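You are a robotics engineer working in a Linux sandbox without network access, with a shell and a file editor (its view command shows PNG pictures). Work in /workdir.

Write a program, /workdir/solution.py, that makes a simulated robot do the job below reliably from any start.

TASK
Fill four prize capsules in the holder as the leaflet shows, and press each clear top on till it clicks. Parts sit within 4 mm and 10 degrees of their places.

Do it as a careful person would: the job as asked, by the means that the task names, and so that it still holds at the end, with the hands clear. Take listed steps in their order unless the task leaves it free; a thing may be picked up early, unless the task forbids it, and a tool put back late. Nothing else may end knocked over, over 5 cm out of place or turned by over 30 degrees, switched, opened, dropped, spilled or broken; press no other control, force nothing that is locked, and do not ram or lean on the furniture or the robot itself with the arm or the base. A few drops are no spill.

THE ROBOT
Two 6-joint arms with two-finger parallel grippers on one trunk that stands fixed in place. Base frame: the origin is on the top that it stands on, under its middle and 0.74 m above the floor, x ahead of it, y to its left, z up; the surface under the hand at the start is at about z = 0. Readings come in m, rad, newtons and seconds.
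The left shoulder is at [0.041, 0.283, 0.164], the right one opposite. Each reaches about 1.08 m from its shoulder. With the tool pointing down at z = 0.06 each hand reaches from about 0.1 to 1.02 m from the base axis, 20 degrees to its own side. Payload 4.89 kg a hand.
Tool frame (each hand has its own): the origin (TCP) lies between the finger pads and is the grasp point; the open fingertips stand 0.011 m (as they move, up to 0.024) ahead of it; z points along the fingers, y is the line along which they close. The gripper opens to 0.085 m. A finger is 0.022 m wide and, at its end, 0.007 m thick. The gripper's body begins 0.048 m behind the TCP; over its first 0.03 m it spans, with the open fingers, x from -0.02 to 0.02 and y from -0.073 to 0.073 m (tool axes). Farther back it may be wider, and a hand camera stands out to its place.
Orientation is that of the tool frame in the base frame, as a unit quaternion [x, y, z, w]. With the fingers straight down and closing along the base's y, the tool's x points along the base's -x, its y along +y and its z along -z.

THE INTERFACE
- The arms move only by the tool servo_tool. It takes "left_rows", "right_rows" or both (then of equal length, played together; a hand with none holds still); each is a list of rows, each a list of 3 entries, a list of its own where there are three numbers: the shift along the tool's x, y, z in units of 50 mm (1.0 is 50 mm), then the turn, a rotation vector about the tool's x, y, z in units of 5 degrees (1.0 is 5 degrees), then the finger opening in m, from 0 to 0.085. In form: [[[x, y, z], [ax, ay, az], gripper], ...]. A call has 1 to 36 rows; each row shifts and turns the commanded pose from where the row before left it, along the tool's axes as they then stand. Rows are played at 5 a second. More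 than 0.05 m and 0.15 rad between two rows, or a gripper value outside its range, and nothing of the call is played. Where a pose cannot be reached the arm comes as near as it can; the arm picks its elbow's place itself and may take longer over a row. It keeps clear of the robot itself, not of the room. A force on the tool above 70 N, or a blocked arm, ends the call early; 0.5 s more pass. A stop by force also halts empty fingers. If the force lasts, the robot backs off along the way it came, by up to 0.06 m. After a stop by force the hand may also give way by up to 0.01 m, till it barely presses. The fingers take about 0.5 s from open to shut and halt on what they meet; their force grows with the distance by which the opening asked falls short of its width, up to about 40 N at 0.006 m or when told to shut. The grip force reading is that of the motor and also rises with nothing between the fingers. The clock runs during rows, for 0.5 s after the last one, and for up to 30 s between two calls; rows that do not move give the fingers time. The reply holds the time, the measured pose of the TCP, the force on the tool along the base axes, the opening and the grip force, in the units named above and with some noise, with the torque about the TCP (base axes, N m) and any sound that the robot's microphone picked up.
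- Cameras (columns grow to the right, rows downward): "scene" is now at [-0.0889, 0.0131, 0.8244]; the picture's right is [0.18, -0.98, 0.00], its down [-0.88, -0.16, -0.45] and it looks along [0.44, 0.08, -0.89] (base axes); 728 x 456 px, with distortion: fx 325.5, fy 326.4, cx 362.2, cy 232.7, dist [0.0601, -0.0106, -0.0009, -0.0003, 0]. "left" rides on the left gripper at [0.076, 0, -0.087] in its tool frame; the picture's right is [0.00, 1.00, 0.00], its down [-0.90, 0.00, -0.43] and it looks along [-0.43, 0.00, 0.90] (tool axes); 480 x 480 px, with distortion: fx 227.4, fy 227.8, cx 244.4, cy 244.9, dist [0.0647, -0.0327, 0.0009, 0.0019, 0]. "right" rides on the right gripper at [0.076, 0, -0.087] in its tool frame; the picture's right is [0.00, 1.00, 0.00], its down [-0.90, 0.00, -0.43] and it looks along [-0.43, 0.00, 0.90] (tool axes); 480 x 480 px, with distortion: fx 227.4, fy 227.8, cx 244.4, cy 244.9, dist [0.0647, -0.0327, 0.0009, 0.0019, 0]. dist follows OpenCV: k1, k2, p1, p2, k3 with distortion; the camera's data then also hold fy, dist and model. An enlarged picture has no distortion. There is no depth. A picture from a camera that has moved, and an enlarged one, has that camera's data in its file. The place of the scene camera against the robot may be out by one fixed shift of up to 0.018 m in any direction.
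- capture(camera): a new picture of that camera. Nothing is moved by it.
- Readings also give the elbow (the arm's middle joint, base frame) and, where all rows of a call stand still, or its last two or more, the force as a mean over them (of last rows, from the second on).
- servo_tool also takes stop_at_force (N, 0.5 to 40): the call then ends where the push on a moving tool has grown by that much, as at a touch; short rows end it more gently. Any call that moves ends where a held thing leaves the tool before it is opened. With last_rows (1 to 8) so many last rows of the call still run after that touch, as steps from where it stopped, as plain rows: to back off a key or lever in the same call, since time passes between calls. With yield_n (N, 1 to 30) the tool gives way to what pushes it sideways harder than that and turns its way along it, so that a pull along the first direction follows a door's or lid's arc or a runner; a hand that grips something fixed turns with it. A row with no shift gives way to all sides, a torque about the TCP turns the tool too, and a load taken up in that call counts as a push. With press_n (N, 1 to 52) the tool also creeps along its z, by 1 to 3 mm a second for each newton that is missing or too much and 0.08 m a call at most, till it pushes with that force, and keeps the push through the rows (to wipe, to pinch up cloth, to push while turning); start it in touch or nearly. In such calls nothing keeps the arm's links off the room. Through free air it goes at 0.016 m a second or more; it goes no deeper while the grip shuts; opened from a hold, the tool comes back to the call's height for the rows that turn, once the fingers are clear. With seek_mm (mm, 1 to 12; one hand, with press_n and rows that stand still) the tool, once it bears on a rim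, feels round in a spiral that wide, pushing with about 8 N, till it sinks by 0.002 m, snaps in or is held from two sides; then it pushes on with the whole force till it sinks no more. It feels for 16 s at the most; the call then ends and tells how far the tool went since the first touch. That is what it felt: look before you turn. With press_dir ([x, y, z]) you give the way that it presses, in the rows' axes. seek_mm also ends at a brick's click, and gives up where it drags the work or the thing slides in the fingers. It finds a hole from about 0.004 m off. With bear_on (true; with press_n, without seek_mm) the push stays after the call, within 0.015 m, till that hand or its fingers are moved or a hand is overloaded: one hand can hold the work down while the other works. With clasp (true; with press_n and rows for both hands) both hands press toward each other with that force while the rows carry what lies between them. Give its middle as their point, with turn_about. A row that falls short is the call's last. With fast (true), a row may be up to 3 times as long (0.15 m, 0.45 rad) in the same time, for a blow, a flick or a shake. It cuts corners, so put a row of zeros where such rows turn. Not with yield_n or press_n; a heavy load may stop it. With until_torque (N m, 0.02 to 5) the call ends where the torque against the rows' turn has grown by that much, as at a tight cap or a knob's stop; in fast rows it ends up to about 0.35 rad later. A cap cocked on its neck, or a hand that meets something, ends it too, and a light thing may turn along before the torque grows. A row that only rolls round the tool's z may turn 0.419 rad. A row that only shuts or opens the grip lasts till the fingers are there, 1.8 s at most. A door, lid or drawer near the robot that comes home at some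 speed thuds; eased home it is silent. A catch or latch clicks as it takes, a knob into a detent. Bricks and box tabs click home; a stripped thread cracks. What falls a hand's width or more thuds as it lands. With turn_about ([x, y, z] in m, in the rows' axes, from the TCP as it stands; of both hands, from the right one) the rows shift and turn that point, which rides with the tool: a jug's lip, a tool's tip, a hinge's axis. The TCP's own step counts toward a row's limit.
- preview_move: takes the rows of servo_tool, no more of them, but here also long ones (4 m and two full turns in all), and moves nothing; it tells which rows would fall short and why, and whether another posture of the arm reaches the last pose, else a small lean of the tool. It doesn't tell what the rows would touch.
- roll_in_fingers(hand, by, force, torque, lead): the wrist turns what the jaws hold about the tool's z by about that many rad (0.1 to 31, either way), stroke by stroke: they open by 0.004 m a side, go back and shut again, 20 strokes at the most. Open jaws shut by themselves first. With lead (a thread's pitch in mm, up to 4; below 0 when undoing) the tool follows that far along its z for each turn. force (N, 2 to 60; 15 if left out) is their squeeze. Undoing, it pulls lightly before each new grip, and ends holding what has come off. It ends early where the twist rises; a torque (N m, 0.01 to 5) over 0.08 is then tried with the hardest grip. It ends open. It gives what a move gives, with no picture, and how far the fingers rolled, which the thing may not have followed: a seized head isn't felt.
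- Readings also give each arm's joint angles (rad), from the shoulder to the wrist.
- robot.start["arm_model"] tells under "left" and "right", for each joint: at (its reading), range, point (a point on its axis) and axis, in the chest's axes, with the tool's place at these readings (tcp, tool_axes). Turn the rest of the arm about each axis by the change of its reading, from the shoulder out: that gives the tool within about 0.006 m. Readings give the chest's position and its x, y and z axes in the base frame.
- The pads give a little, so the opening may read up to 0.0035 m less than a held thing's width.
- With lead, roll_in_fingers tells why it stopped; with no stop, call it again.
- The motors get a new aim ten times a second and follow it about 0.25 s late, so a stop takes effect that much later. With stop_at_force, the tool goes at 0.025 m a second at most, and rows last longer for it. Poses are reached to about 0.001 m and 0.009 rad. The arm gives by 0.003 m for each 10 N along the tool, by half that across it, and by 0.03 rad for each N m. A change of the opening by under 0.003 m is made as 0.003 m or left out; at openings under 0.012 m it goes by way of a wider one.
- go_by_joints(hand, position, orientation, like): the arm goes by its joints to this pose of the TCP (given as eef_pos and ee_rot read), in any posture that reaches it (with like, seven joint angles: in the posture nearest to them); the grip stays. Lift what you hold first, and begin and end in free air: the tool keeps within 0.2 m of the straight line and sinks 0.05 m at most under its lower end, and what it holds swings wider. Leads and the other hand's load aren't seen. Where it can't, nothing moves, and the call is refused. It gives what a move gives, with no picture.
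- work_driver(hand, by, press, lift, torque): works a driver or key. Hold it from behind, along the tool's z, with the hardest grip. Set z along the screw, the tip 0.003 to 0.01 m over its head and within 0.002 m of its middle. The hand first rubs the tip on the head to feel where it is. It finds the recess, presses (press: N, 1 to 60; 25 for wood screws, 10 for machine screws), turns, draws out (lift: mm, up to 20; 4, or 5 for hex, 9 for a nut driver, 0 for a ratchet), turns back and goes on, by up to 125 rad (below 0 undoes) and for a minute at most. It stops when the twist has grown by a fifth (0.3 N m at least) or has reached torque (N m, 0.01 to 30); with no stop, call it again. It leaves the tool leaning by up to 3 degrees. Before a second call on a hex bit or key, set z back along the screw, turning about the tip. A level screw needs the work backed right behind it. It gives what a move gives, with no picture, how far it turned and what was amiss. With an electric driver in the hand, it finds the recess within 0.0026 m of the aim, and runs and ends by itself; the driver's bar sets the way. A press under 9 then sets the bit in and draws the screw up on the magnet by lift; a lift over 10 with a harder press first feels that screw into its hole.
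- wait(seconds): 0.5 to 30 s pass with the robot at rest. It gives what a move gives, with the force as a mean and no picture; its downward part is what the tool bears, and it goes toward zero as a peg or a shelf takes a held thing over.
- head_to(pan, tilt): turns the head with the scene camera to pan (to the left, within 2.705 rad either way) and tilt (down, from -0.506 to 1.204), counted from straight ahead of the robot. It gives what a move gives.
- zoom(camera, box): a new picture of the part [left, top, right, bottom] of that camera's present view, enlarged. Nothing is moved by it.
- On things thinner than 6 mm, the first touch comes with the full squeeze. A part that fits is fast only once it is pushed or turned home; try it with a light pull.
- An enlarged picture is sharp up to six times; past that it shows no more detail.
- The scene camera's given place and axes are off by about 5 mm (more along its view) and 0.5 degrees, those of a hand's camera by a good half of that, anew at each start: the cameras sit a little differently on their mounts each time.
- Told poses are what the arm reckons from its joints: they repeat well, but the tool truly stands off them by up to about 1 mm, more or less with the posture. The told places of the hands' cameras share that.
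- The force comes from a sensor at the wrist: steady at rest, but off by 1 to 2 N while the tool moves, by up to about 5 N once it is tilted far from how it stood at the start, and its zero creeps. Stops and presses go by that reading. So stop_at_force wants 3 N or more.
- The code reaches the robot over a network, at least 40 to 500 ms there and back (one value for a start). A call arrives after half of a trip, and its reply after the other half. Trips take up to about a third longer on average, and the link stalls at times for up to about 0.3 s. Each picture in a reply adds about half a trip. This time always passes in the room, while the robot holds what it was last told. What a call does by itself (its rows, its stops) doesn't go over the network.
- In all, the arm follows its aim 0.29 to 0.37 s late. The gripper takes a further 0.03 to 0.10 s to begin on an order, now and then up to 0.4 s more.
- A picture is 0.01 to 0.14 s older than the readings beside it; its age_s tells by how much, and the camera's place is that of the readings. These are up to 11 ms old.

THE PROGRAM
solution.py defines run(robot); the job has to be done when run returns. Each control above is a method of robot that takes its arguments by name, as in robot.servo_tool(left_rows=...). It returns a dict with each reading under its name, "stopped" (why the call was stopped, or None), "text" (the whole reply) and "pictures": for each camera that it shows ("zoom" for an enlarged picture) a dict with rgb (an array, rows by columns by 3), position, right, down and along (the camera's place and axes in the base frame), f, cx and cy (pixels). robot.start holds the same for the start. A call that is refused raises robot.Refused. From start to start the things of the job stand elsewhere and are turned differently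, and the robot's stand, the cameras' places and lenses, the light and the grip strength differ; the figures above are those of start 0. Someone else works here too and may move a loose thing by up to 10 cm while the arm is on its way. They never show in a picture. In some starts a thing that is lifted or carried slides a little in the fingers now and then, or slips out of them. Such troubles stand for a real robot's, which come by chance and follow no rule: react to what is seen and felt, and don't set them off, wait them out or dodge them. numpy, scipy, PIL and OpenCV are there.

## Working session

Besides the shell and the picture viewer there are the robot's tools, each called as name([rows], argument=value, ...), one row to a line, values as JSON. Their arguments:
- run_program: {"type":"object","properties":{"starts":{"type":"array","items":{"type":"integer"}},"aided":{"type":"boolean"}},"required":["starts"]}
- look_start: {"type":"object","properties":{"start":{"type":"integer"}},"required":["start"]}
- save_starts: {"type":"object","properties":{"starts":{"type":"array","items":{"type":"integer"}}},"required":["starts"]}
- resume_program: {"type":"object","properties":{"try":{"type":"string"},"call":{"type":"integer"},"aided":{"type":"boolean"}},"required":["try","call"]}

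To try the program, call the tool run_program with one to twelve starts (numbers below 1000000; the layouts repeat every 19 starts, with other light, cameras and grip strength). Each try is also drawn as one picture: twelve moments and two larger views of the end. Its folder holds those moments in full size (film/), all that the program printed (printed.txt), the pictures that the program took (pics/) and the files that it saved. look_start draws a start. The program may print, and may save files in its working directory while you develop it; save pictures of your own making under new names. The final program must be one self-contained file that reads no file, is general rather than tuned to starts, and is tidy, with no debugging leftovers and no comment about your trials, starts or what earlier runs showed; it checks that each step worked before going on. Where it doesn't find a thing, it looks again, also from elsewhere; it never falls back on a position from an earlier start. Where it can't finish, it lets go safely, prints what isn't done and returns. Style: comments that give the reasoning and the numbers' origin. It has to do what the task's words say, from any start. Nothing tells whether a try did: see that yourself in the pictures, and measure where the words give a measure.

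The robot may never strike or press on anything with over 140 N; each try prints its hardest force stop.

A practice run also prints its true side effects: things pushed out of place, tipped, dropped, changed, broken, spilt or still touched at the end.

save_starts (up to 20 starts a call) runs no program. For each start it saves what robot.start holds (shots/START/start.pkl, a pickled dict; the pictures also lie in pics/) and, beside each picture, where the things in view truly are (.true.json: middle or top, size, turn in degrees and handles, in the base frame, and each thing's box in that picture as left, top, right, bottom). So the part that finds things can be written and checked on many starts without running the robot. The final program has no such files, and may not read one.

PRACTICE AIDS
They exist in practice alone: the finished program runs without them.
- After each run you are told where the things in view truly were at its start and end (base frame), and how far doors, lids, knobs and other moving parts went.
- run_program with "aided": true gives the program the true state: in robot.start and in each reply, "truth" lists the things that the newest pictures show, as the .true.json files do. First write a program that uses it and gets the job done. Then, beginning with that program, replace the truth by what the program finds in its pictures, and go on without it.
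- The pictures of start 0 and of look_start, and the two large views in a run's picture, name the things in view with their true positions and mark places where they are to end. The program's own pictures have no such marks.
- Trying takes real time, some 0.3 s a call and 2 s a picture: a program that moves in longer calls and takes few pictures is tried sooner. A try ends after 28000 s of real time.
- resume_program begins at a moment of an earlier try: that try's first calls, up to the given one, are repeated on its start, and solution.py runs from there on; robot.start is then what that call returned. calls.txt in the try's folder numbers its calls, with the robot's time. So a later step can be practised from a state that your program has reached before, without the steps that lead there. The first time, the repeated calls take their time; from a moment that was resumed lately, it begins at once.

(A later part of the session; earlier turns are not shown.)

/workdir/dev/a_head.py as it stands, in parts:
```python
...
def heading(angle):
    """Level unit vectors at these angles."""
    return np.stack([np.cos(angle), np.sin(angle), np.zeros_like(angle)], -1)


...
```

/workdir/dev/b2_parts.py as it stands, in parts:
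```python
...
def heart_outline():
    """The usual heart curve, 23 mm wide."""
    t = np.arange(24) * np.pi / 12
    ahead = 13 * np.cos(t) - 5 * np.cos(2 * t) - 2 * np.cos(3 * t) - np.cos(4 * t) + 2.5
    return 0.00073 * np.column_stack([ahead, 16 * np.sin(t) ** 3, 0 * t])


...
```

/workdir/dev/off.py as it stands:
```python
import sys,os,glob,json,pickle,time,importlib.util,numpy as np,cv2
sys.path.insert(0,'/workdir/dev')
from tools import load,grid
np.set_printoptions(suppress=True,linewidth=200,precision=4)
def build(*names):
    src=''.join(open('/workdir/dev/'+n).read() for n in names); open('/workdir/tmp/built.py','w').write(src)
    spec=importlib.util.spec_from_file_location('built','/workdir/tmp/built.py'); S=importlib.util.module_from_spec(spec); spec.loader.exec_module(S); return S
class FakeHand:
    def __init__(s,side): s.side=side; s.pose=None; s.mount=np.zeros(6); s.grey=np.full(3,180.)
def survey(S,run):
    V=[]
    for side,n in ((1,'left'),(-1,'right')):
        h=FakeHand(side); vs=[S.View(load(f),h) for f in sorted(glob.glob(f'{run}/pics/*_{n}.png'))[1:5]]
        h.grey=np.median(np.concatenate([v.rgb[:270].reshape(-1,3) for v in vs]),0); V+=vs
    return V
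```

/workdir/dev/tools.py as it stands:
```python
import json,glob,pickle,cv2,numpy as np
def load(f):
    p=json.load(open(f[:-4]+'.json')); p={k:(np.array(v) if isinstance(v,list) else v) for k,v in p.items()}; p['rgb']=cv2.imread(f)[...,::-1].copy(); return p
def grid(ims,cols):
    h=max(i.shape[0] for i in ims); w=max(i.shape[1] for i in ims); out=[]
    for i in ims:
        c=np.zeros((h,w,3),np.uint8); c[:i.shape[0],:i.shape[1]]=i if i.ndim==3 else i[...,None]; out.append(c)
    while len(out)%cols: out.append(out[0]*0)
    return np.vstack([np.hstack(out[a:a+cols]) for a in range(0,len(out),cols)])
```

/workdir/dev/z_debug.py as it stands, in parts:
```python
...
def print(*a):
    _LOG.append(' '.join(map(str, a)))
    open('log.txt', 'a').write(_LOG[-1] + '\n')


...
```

```bash
cd /workdir && cat dev/z_debug.py dev/x_drop2.py tmp/s1.py dev/mock.py
```

```text
# ================================================================== DEV ONLY
import pickle as _pickle, time as _time, traceback as _tb
_LAST = {}
_REC = []
_run = run


def _things():
    t = _LAST.get('truth')
    return [] if t is None else (t['things'] if isinstance(t, dict) else t)


def _true(kind, place):
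    name = 'cup' if kind in RINGS else 'dice' if kind == 'die' else kind
    c = [a for a in _things() if name in a['name']]
    return min(c, key=lambda a: length(np.array(a['centre']) - place)) if c else None


def _diff(kind, place, axes):
    t = _true(kind, place)
    if t is None:
        return 'no truth'
    c = np.array(t['centre']); c[2] = np.mean(t['foot_top_z'])
    s = ''
    if kind in PRIZES:
        y = np.radians(t['yaw'] + 90)
        if kind in ('star', 'flower') and t['tilt'] < 20:
            c = c - 0.0011 * heading(np.array(y))
        s = f' yaw {np.degrees(wrapped(yaw_of(axes) - y)):.0f}'
    return f'err {np.round((place - c) * 1e3, 1).tolist()}{s} tilt {np.degrees(np.arccos(np.clip(axes[2, 2], -1, 1))):.0f}/{t["tilt"]}'


_LOG = []


def print(*a):
    _LOG.append(' '.join(map(str, a)))
    open('log.txt', 'a').write(_LOG[-1] + '\n')


def _say(*a):
    print(f'[{_LAST.get("n", 0)} {_LAST.get("time_s", 0):.0f}s]', *a)


def _keep(tag, view, *args):
    pic = {k: v for k, v in view.picture.items() if k != 'rgb'}
    _REC.append((tag, _LAST['n'], view.hand.name, view.hand.mount, view.hand.grey, view.hand.holder, pic, args, _things()))


def _wrap(name, after):
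    old = globals()[name]

    def new(*a, **k):
        r = old(*a, **k)
        after(r, *a)
        return r
    globals()[name] = new


def _m(r, view, kind, near, floor):
    _keep('lie', view, kind, near, floor); _say(' lie', kind, view.hand.name[0], np.round(r.place, 3).tolist(), f'q {r.quality:.2f}', _diff(kind, r.place, r.axes))


def _h(r, view, kind, place, axes, tool):
    _keep('held', view, kind, place, axes, tool); _say(' held', kind, f'q {r.quality:.2f} moved', np.round((r.place - place) @ tool * 1e3, 1).tolist(), _diff(kind, r.place, r.axes), '| exp', _diff(kind, place, axes), f'gap {view.hand.gap:.4f} {view.hand.squeeze}')


_wrap('measure', _m); _wrap('measure_held', _h)
_wrap('fit_holder', lambda r, v, h: _say('cal', v[0].hand.name, len(v), np.round(r[0], 4).tolist(), np.round(r[1] * 1e3, 1).tolist(), round(r[2], 2)))


def _method(cls, name, after=None, before=None):
    old = getattr(cls, name)

    def new(self, *a, **k):
        if before:
            before(self, *a)
        r = old(self, *a, **k)
        if after:
            after(self, r, *a)
        return r
    setattr(cls, name, new)


def _c(self, r, view, colour):
    _keep('cup', view, colour); m = ring_middle(self.hand.holder, colour) + CUP_HEIGHT / 2 * UP
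    _say(' cup', colour, None if r is None else np.round(r * 1e3, 1).tolist(), _diff(colour, m + np.r_[(0, 0) if r is None else r, 0], np.eye(3)))


_method(Job, 'cup_offset', _c)
_method(Job, 'pick', before=lambda s, t, g: _say('pick', t.kind, s.hand.name, np.round(g, 3).tolist()))
_method(Job, 'put', lambda s, r, p: _say(' put short', round(r * 1e3, 1), np.round((s.hand.place - p[:3]) * 1e3, 1).tolist(), np.round(p, 3).tolist()))
_method(Job, 'set_aside', before=lambda s, p: _say(' aside', round(p, 2)))
_method(Job, 'nudge', before=lambda s, m, o, t: _say(' nudge', np.round(o * 1e3, 1).tolist(), round(np.degrees(t))))
_method(Job, 'recover', before=lambda s: _say('RECOVER', np.round(s.hand.pose, 3).tolist(), _LAST.get('stop')))
_method(Table, 'note', lambda s, r, v: _say('note', len(v), ' '.join(f'{t.kind}({t.place[0]:.2f},{t.place[1]:.2f}){t.score:.1f}' for t in s.loose)))


_fill = Job.fill_cup


def _fill_on(self, kind):
    try:
        return _fill(self, kind)
    except Trouble as trouble:
        if 'tumbled in' not in str(trouble) and 'will not stay' not in str(trouble):
            raise
        _say('SKIP', trouble)
        self.table.loose = [t for t in self.table.loose if t.kind != kind]
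        self.table.placed.add(kind)
        return True


Job.fill_cup = _fill_on


class _Robot:
    def __init__(self, robot):
        self._r, self.start, self.Refused = robot, robot.start, robot.Refused

    def __getattr__(self, name):
        def call(**k):
            r = getattr(self._r, name)(**k)
            _LAST['n'] = _LAST.get('n', 0) + 1
            if name in ('zoom', 'capture'):
                _LAST['truth'] = r.get('truth')
            _LAST['time_s'] = r.get('time_s', _LAST.get('time_s', 0))
            if name == 'servo_tool':
                _LAST['stop'] = (r['stopped'] or '')[:90]
                side = 'left' if 'left_rows' in k else 'right'
                if k.get('press_n', 0) > 10 or (r['stopped'] and 'stop_at_force' not in k):
                    _say('  servo', {a: b for a, b in k.items() if 'rows' not in a}, _LAST['stop'], r[side + '_eef_pos'], r[side + '_force'])
            for line in r['text'].splitlines():
                if line.startswith('heard') or 'fall short' in line or 'out of reach' in line:
                    _say('  TEXT', line[:150])
            return r
        return call


def run(robot):
    try:
        _run(_Robot(robot))
    except Exception:
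        print(_tb.format_exc()[-1500:])
    _say('end')
    __builtins__['print'](_LOG[-2][:200]) if isinstance(__builtins__, dict) else __builtins__.print(_LOG[-2][:200])
    _pickle.dump(_REC, open('rec.pkl', 'wb'))

# ================================================================== drop experiment 2
def _truth(job, thing, place):
    job.hand.look(place, 0.04)
    return _true(thing.kind, place)

# name: (pick pitch, release pitch, corner height over the floor)
def _v(*names):
    return {n: (0.0, np.radians(int(n[1:3])), int(n[4:]) / 1000 + 0.0005) for n in names}
VARIANTS = {'heart': _v('t28_19', 't35_19', 't42_19', 't35_21'),
            'star': _v('t28_19', 't35_19', 't35_21'), 'flower': _v('t28_19', 't35_19', 't35_21')}
ENDS = {'heart': ((113.5, -113.5), -0.0065, 0.0), 'star': ((0, 72, 144, 216, 288), -0.0055, 0.012),
        'flower': ((0, 72, 144, 216, 288), -0.0045, 0.012)}
ENDS['heart'] = ((113.5, -113.5), -0.006, 0.012)


def _cands(thing, p0, lobes):
    noses, at, _ = ((180,), -0.0035, 0) if lobes else ENDS[thing.kind]
    out = []
    for nose in noses:
        n = yaw_of(thing.axes) + np.radians(nose)
        for s in (1, -1):
            for k in (-1, 0, 1):
                yaw = wrapped(n + (0 if s > 0 else np.pi)) + 2 * np.pi * k
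                if abs(yaw) < 4.8:
                    corner = np.r_[(thing.place + at * heading(np.array(n)))[:2], 0.0095]
                    y = -0.002 * thing.axes[:, 0] @ heading(np.array(yaw + np.pi / 2)) if thing.kind == 'heart' else 0.0
                    out.append((s, pose_with(np.array([-s * 0.011, y, fingertip(0.019)]), corner, yaw, s * p0), corner))
    return out


def _run(robot):
    job = Job(robot); job.prepare(); table = job.table
    rng = np.random.default_rng(int(abs(robot.start['left_eef_pos'][0]) * 1e5))
    out = []
    for kind in ENDS:
        moved = False
        for variant in list(rng.permutation(list(VARIANTS[kind]))) * (4 if kind == 'heart' else 2):
            p0, p1, H = VARIANTS[kind][variant]
            for attempt in range(4):
                try:
                    thing = job.find(kind, 'blue')
                    if not moved or thing.axes[2, 2] < 0.9:
                        job.bring(thing); moved = True
                        continue
                    hand = job.hand
                    want = None
                    for k in range(2):
                        cs = _cands(thing, p0, variant[0] == 'L')
                        g = np.array([c[1] for c in cs])
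                        ends = np.array([pose_with(np.array([-s * 0.011, 0, fingertip(0.019)]), np.r_[c[:2], H], p[3], s * p1) for s, p, c in cs])
                        cost = hand.choice(g, 0.034, thing) + hand.choice(backed(g, HOVER), 0.034, thing) + hand.choice(ends, 0.034, thing) + hand.choice(backed(ends, HOVER), 0.034, thing) + 0.3 * abs(g[:, 3] - hand.pose[3])
                        if want is not None:
                            cost = cost + 100 * (abs(g[:, 3] - want) > 0.3)
                        i = cost.argmin()
                        if cost[i] > 50:
                            moved = False
                            raise Trouble('no grip')
                        if k == 0:
                            want = g[i, 3]
                            hand.travel(backed(g[i], HOVER), gap=open_for(thing)); job.inspect(thing)
                    if thing.axes[2, 2] < 0.9:
                        continue
                    s, grip, corner = cs[i]
                    hand.play(backed(grip, 0.02)); hand.land(grip)
                    hand.set_gap(ENDS[kind][2])
                    if not hand.holds():
                        raise Trouble(f'missed {hand.gap}')
                    table.loose.remove(thing)
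                    thing.place, thing.axes = (thing.place - hand.place) @ hand.axes, hand.axes.T @ thing.axes
                    hand.load = thing
                    gap0 = hand.gap
                    end = pose_with(np.array([-s * 0.011, 0, fingertip(hand.gap)]), np.r_[corner[:2], H], grip[3], s * p1)
                    hand.play(raised(hand.pose, 0.025), step=0.012, still=20); hand.travel(raised(end, 0.008))
                    hand.land(end)
                    if not hand.holds():
                        _say('LOST', kind, variant, gap0)
                        raise Trouble('lost')
                    place = hand.place + hand.axes @ thing.place
                    t0 = _truth(job, thing, place); gap, sq = hand.gap, hand.squeeze
                    h = (hand.place + hand.axes @ [-s * 0.011, 0, fingertip(gap)])[2]
                    hand.set_gap(gap + 0.0015)
                    thing.place, thing.axes, hand.load = np.r_[place[:2], 0.0075], np.eye(3), None
                    table.loose.append(thing); job.scene = thing.place
                    hand.withdraw(HOVER)
                    t1 = _truth(job, thing, thing.place)
                    frame = about_z(grip[3] + (0 if s > 0 else np.pi))
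                    d = (np.array(t1['centre']) - t0['centre']) @ frame
                    out.append(dict(kind=kind, v=str(variant), s=s, d=d, yaw=wrapped(t1['yaw'] - t0['yaw'], 360), tilt=t1['tilt'], tilt0=t0['tilt'], gap0=gap0, gap=gap, sq=sq, z0=t0['centre'][2], h=h))
                    _say('DROP', out[-1])
                    _pickle.dump(out, open('drops.pkl', 'wb'))
                    thing.place[:2] = t1['centre'][:2]
                    hand.set_gap(0.034)
                    job.inspect(thing)
                    break
                except (Trouble, robot.Refused) as trouble:
                    print(trouble); job.recover()
# summary of a batch: troubles, first look after each drop
import sys,glob,re
for run in sorted(glob.glob(f'/workdir/runs/{sys.argv[1]}_*'),key=lambda r:int(r.split('start')[1])):
    L=open(run+'/log.txt').read().splitlines(); print('==',run.split('/')[-1],L[-1])
    out=[];last=None
    for i,l in enumerate(L):
        m=re.match(r'\[(\d+) \d+s\] pick (\w+)',l)
        if m: last=m.group(2); seen=0
        m=re.match(r'\[(\d+) \d+s\]  lie (heart|star|flower|die) . \[.*?, .*?, (.*?)\] q (\S+) .*tilt (\S+)',l)
        if m and float(m.group(3))>0.017 and m.group(2)==last:
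            if not seen: out.append([m.group(2),m.group(1),'q'+m.group(4),m.group(5),0])
            seen=1
        if 'nudge' in l and out: out[-1][-1]+=1
    print('  drops:',' | '.join(' '.join(map(str,o)) for o in out))
    prev=None;c=0
    for i,l in enumerate(L):
        if not l.startswith('[') and not l.startswith('All') or 'SKIP' in l or 'limit' in l and 'servo' in l:
            n=next((x.split()[0][1:] for x in L[i::-1] if x.startswith('[')),'')
            if l!=prev: print('  ',n,l[:150])
            prev=l
import sys; sys.path.insert(0,'/workdir/dev')
from off import *
from scipy.spatial.transform import Rotation as Ro
S=build('a_head.py','b1_view.py','b2_parts.py','c_move.py','d_survey.py','e_job.py')
L=pickle.load(open('/workdir/tmp/layouts.pkl','rb')); H=pickle.load(open('/workdir/tmp/holders.pkl','rb'))
class Robot:
    class Refused(Exception): pass
    def __init__(s,k):
        s.start=pickle.load(open(f'/workdir/shots/{k}/start.pkl','rb')); s.r=dict(s.start); s.n=0; s.t=0; s.log=[]
        s.holder=H[k]; s.parts=[]; cols=list(S.RINGS); s.held=None
        for a in L[k]:
            n=a['name']; y=np.radians(a['yaw']+90)
            if n=='leaflet': s.leaflet=np.r_[np.array(a['centre'][:2])-.0965*S.heading(y)[:2],y]
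            elif 'capsule' in n or 'prize' in n:
                kind=cols.pop() if 'cup' in n else 'top' if 'top' in n else 'die' if 'dice' in n else n.split()[0]
                s.parts.append([kind,np.r_[a['centre'][:2],S.MODELS[kind].depth(np.eye(3))],S.about_z(y)])
    def preview_move(s,**k):
        assert len(list(k.values())[0])<=36; return {'text':''}
    def servo_tool(s,left_rows=None,right_rows=None,**k):
        n='left' if left_rows else 'right'; p=np.array(s.r[n+'_eef_pos']); R=Ro.from_quat(s.r[n+'_ee_rot']).as_matrix(); j=list(s.r[n+'_joint angles']); s.n+=1
        for sh,tu,g in left_rows or right_rows:
            assert np.linalg.norm(sh)<=1 and np.radians(5*np.linalg.norm(tu))<=.15 and 0<=g<=.085
            p=p+R@np.array(sh)*.05; R2=R@Ro.from_rotvec(np.radians(5)*np.array(tu)).as_matrix(); s.t+=.2
            j[6]+=(1 if n=='left' else -1)*S.wrapped(np.arctan2(-R2[0,1],R2[1,1])-np.arctan2(-R[0,1],R[1,1])); R=R2
        s.t+=.8; gap=g; sq=0
        if s.held is None and 0.005<g<.0485 and g<s.r[n+'_finger_gap']:
            for a in s.parts:
                if np.linalg.norm(a[1]-p-R[:,2]*.02)<.02 and g<S.MODELS[a[0]].width: s.held=(a,(a[1]-p)@R,R.T@a[2])
        if s.held:
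            a,lp,lr=s.held; a[1]=p+R@lp; a[2]=R@lr; w=S.MODELS[a[0]].width
            if g<w: gap=w; sq=17
            else:
                s.held=None; i=abs(a[2][2]).argmax(); a[2]=Ro.align_vectors([S.UP],[a[2][:,i]*np.sign(a[2][2,i])])[0].as_matrix()@a[2]
                a[1][2]=JOB.table.floor_under(a[0],a[1])+S.MODELS[a[0]].depth(a[2])
        s.r.update({n+'_eef_pos':p,n+'_ee_rot':Ro.from_matrix(R).as_quat(),n+'_finger_gap':gap,n+'_grip_force':sq,n+'_joint angles':j,'stopped':None,'text':'heard: snap' if k.get('press_n',0)>20 else ''})
        return dict(s.r)
    def capture(s,camera): return dict(s.r,text='',pictures={camera:s.start['pictures'][camera]})
    def zoom(s,camera,box): return dict(s.r,text='',pictures={'zoom':s.start['pictures'][camera]})
class Chart:
    def __init__(s,*a): pass
    def holder(s): return RB.holder
    def leaflet(s,h): return RB.leaflet
S.Chart=Chart
def note(s,views): s.loose=[S.Thing(a[0],a[1].copy(),1.) for a in RB.parts if s.ring_at(a[1]) not in s.built]
S.Table.note=note
S.fit_holder=lambda v,h:(h,np.zeros(6),1.)
def near(kind,p): return min((a for a in RB.parts if a[0]==kind),key=lambda a:np.linalg.norm(a[1]-p))
S.measure=lambda v,k,n,f:S.Sight(near(k,n)[1].copy(),near(k,n)[2].copy(),1.)
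S.measure_held=lambda v,k,p,a,t:S.measure(v,k,p,0)
S.loop_side=lambda *a:0.
S.Job.cup_offset=lambda s,v,c:np.zeros(2)
i0=S.Job.__init__
def init(s,r):
    global JOB; JOB=s; i0(s,r)
S.Job.__init__=init
p0=S.Job.pick
def pick(s,t,g): RB.log.append(f'{t.kind}:{s.hand.name[0]}'+(f'{g[4]:+.2f}' if abs(g[4])>.01 else '')); p0(s,t,g)
S.Job.pick=pick
def go(k,tweak=None):
    global RB; RB=Robot(k); t0=time.time()
    if tweak: tweak(RB)
    S.run(RB); print(k,RB.n,round(RB.t),round(time.time()-t0),' '.join(RB.log),flush=True)
if __name__=='__main__':
    for k in map(int,sys.argv[1:]): go(k)
```

```bash
cd /workdir && cp -r dev /tmp/dev_ctx5 && cat > tmp/tail.py <<'EOF'
import sys; sys.path.insert(0,'/workdir/dev')
from off import *
S=build('a_head.py','b1_view.py','b2_parts.py')
o=S.heart_outline()[:,:2]
h=o[S.cv2.convexHull(o.astype(np.float32),returnPoints=False)[:,0]]
d=np.vstack([np.linspace(h[i],h[(i+1)%len(h)],40,endpoint=False) for i in range(len(h))])
print(np.round(h*1e3,1).tolist())
for th in range(0,181,8):
    n=S.heading(np.radians(th))[:2]; v=S.heading(np.radians(th+90))[:2]
    s=''
    for b in (0.0008,0.002,0.0035,0.005):
        m=d@n<=-b; p=d[m]; a=p[(p@v).argmax()]; c=p[(p@v).argmin()]
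        def slope(q,sg):
            if q@n<-b-0.0003: return 0
            i=np.linalg.norm(d-q,axis=1).argmin(); t=d[(i+1)%len(d)]-d[i-1]
            return np.degrees(np.arctan(abs(t@v)/abs(t@n)))
        skew=np.degrees(np.arctan2((a-c)@n,(a-c)@v))
        s+=f' | w{(a-c)@v*1e3:.1f} off{(a+c)@v/2*1e3:+.1f} sl{slope(a,1):2.0f},{slope(c,-1):2.0f} sk{skew:+3.0f}'
    print(th,f'nose{(d@n).max()*1e3:.1f}',s)
L=pickle.load(open('/workdir/tmp/layouts.pkl','rb'))
P=np.array([a['centre'][:2] for k in L for a in L[k] if 'capsule' in a['name'] or 'prize' in a['name']])
print(P.min(0),P.max(0),np.sort(np.linalg.norm(P,axis=1))[:12].round(3)); print(P[np.argsort(np.linalg.norm(P,axis=1))[:12]].round(3).tolist()); print(P[np.argsort(P[:,0])[:8]].round(3).tolist())
EOF
python3 tmp/tail.py; grep -h "held die" runs/021_*/log.txt | awk '{print $(NF-1),$NF}' | tr '\n' ';'
```

```text
[[10.3, 4.1], [10.2, 7.6], [8.1, 10.5], [4.7, 11.7], [1.1, 10.5], [-2.2, 7.6], [-10.6, 0.0], [-2.2, -7.6], [1.1, -10.5], [4.7, -11.7], [8.1, -10.5], [10.2, -7.6], [10.3, -4.1]]
0 nose10.3  | w17.5 off+0.0 sl42,42 sk +0 | w15.5 off+0.0 sl42,42 sk +0 | w12.5 off+0.0 sl42,42 sk +0 | w9.9 off+0.0 sl42,42 sk +0
8 nose11.2  | w18.0 off-1.0 sl34,50 sk +0 | w15.8 off-0.7 sl34,50 sk -0 | w12.8 off-0.4 sl34,50 sk -0 | w10.2 off+0.0 sl34,50 sk -0
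16 nose11.9  | w18.5 off-1.8 sl26,34 sk -1 | w17.0 off-1.6 sl26,58 sk +0 | w13.9 off-0.8 sl26,58 sk -0 | w10.7 off+0.1 sl26,58 sk -0
24 nose12.4  | w19.3 off-2.6 sl18,42 sk -1 | w17.9 off-2.2 sl18,42 sk -0 | w15.7 off-1.6 sl18,66 sk -1 | w11.9 off-0.2 sl18,66 sk -0
32 nose12.7  | w19.8 off-2.8 sl10,13 sk -0 | w19.3 off-2.8 sl10,13 sk +0 | w17.4 off-2.1 sl10,50 sk -1 | w14.4 off-0.9 sl10,74 sk -0
40 nose13.0  | w20.2 off-3.1 sl 2,21 sk -1 | w19.7 off-2.8 sl 2,21 sk -0 | w19.1 off-2.6 sl 2,21 sk -0 | w17.1 off-1.6 sl 2,58 sk -1
48 nose13.2  | w20.9 off-2.6 sl 0, 0 sk-13 | w20.9 off-2.6 sl 0, 0 sk-13 | w20.3 off-2.3 sl 0,29 sk-10 | w19.5 off-1.9 sl 0,29 sk -6
56 nose13.3  | w21.5 off-2.0 sl 0, 2 sk-13 | w21.4 off-1.9 sl 0, 2 sk-10 | w21.4 off-1.9 sl 0, 2 sk -6 | w20.7 off-1.6 sl 0,37 sk -2
64 nose13.0  | w22.0 off-1.5 sl 0, 0 sk -6 | w22.0 off-1.5 sl 0, 0 sk -6 | w21.8 off-1.4 sl 0,10 sk -3 | w20.2 off-2.0 sl74,10 sk -0
72 nose12.6  | w22.1 off-1.0 sl 0, 0 sk +2 | w22.1 off-1.0 sl 0, 0 sk +2 | w21.6 off-1.3 sl66, 0 sk +1 | w18.0 off-2.8 sl66,18 sk +0
80 nose12.3  | w21.8 off-0.5 sl 0, 0 sk+10 | w21.3 off-0.7 sl58, 0 sk +9 | w18.9 off-1.9 sl58, 0 sk +6 | w16.5 off-3.1 sl58, 0 sk +2
88 nose11.8  | w20.4 off-0.3 sl50, 0 sk+17 | w19.1 off-0.9 sl50, 0 sk+15 | w17.2 off-1.9 sl50, 0 sk+12 | w15.4 off-2.8 sl50, 0 sk +8
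96 nose11.1  | w18.9 off-0.8 sl42, 6 sk -0 | w17.8 off-1.2 sl42, 6 sk +0 | w16.4 off-1.8 sl42, 6 sk +0 | w14.7 off-2.5 sl42, 6 sk -0
104 nose10.2  | w18.3 off-1.2 sl34,14 sk -0 | w17.2 off-1.5 sl34,14 sk -0 | w15.9 off-1.8 sl34,14 sk +1 | w14.4 off-2.1 sl34,14 sk -0
112 nose9.3  | w18.2 off-1.6 sl26,22 sk +0 | w17.1 off-1.7 sl26,22 sk -0 | w15.7 off-1.8 sl26,22 sk -0 | w14.5 off-1.9 sl26,22 sk -1
120 nose8.5  | w18.6 off-2.1 sl18,29 sk -0 | w17.4 off-2.0 sl18,30 sk -0 | w16.1 off-1.8 sl18,30 sk -0 | w14.7 off-1.6 sl18,30 sk -0
128 nose7.6  | w19.3 off-2.6 sl10,37 sk -0 | w18.3 off-2.3 sl10,37 sk -0 | w16.9 off-1.8 sl10,38 sk +0 | w15.4 off-1.4 sl10,38 sk -0
136 nose7.6  | w19.9 off-2.9 sl 2,10 sk -0 | w19.6 off-2.8 sl 2,27 sk -1 | w18.1 off-2.1 sl 2,45 sk -0 | w16.5 off-1.3 sl 2,46 sk +0
144 nose8.6  | w21.0 off-2.6 sl 0,18 sk-17 | w20.6 off-2.4 sl 0,18 sk-14 | w20.1 off-2.2 sl 0,18 sk-10 | w18.4 off-1.4 sl 0,53 sk -6
152 nose9.3  | w21.9 off-2.2 sl 0, 0 sk-10 | w21.9 off-2.2 sl 0, 9 sk-10 | w21.2 off-1.8 sl 0,26 sk -7 | w20.5 off-1.5 sl 0,26 sk -2
160 nose9.9  | w22.2 off-1.6 sl 0, 0 sk -2 | w22.2 off-1.6 sl 0, 0 sk -2 | w22.2 off-1.6 sl 0, 0 sk -2 | w21.4 off-1.2 sl 2,34 sk +0
168 nose10.4  | w22.8 off-1.0 sl 0, 0 sk-12 | w22.8 off-1.0 sl 0,12 sk-12 | w22.7 off-0.9 sl 0, 7 sk -9 | w22.5 off-0.8 sl 0, 7 sk -5
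176 nose10.6  | w23.3 off-0.3 sl 0, 0 sk -4 | w23.3 off-0.3 sl 0, 0 sk -4 | w23.3 off-0.3 sl 0, 0 sk -4 | w23.0 off-0.2 sl 0,15 sk -1
[ 0.014 -0.47 ] [0.507 0.44 ] [0.093 0.094 0.096 0.106 0.11  0.112 0.113 0.116 0.119 0.13  0.141 0.142]
[[0.053, -0.076], [0.092, -0.019], [0.096, -0.003], [0.106, 0.004], [0.096, 0.054], [0.014, -0.111], [0.052, 0.1], [0.086, 0.078], [0.116, 0.025], [0.113, 0.064], [0.119, -0.076], [0.052, -0.132]]
[[0.014, 0.16], [0.014, -0.111], [0.052, -0.132], [0.052, 0.1], [0.053, -0.076], [0.059, -0.226], [0.07, -0.166], [0.075, -0.177]]
0.0178 20.4;0.0178 20.7;0.0181 18.2;0.0181 18.6;0.0181 18.5;0.0181 18.3;0.0181 18.3;0.0180 17.3;0.0180 17.6;0.0181 16.9;0.0181 17.2;0.0181 17.1;0.0181 18.3;0.0181 17.4;0.0179 18.5;0.0179 17.8;0.0179 20.5;0.0179 20.3;0.0179 19.2;0.0179 19.8;0.0179 17.9;0.0179 18.8;0.0179 18.9;0.0179 17.5;0.0179 17.4;
```

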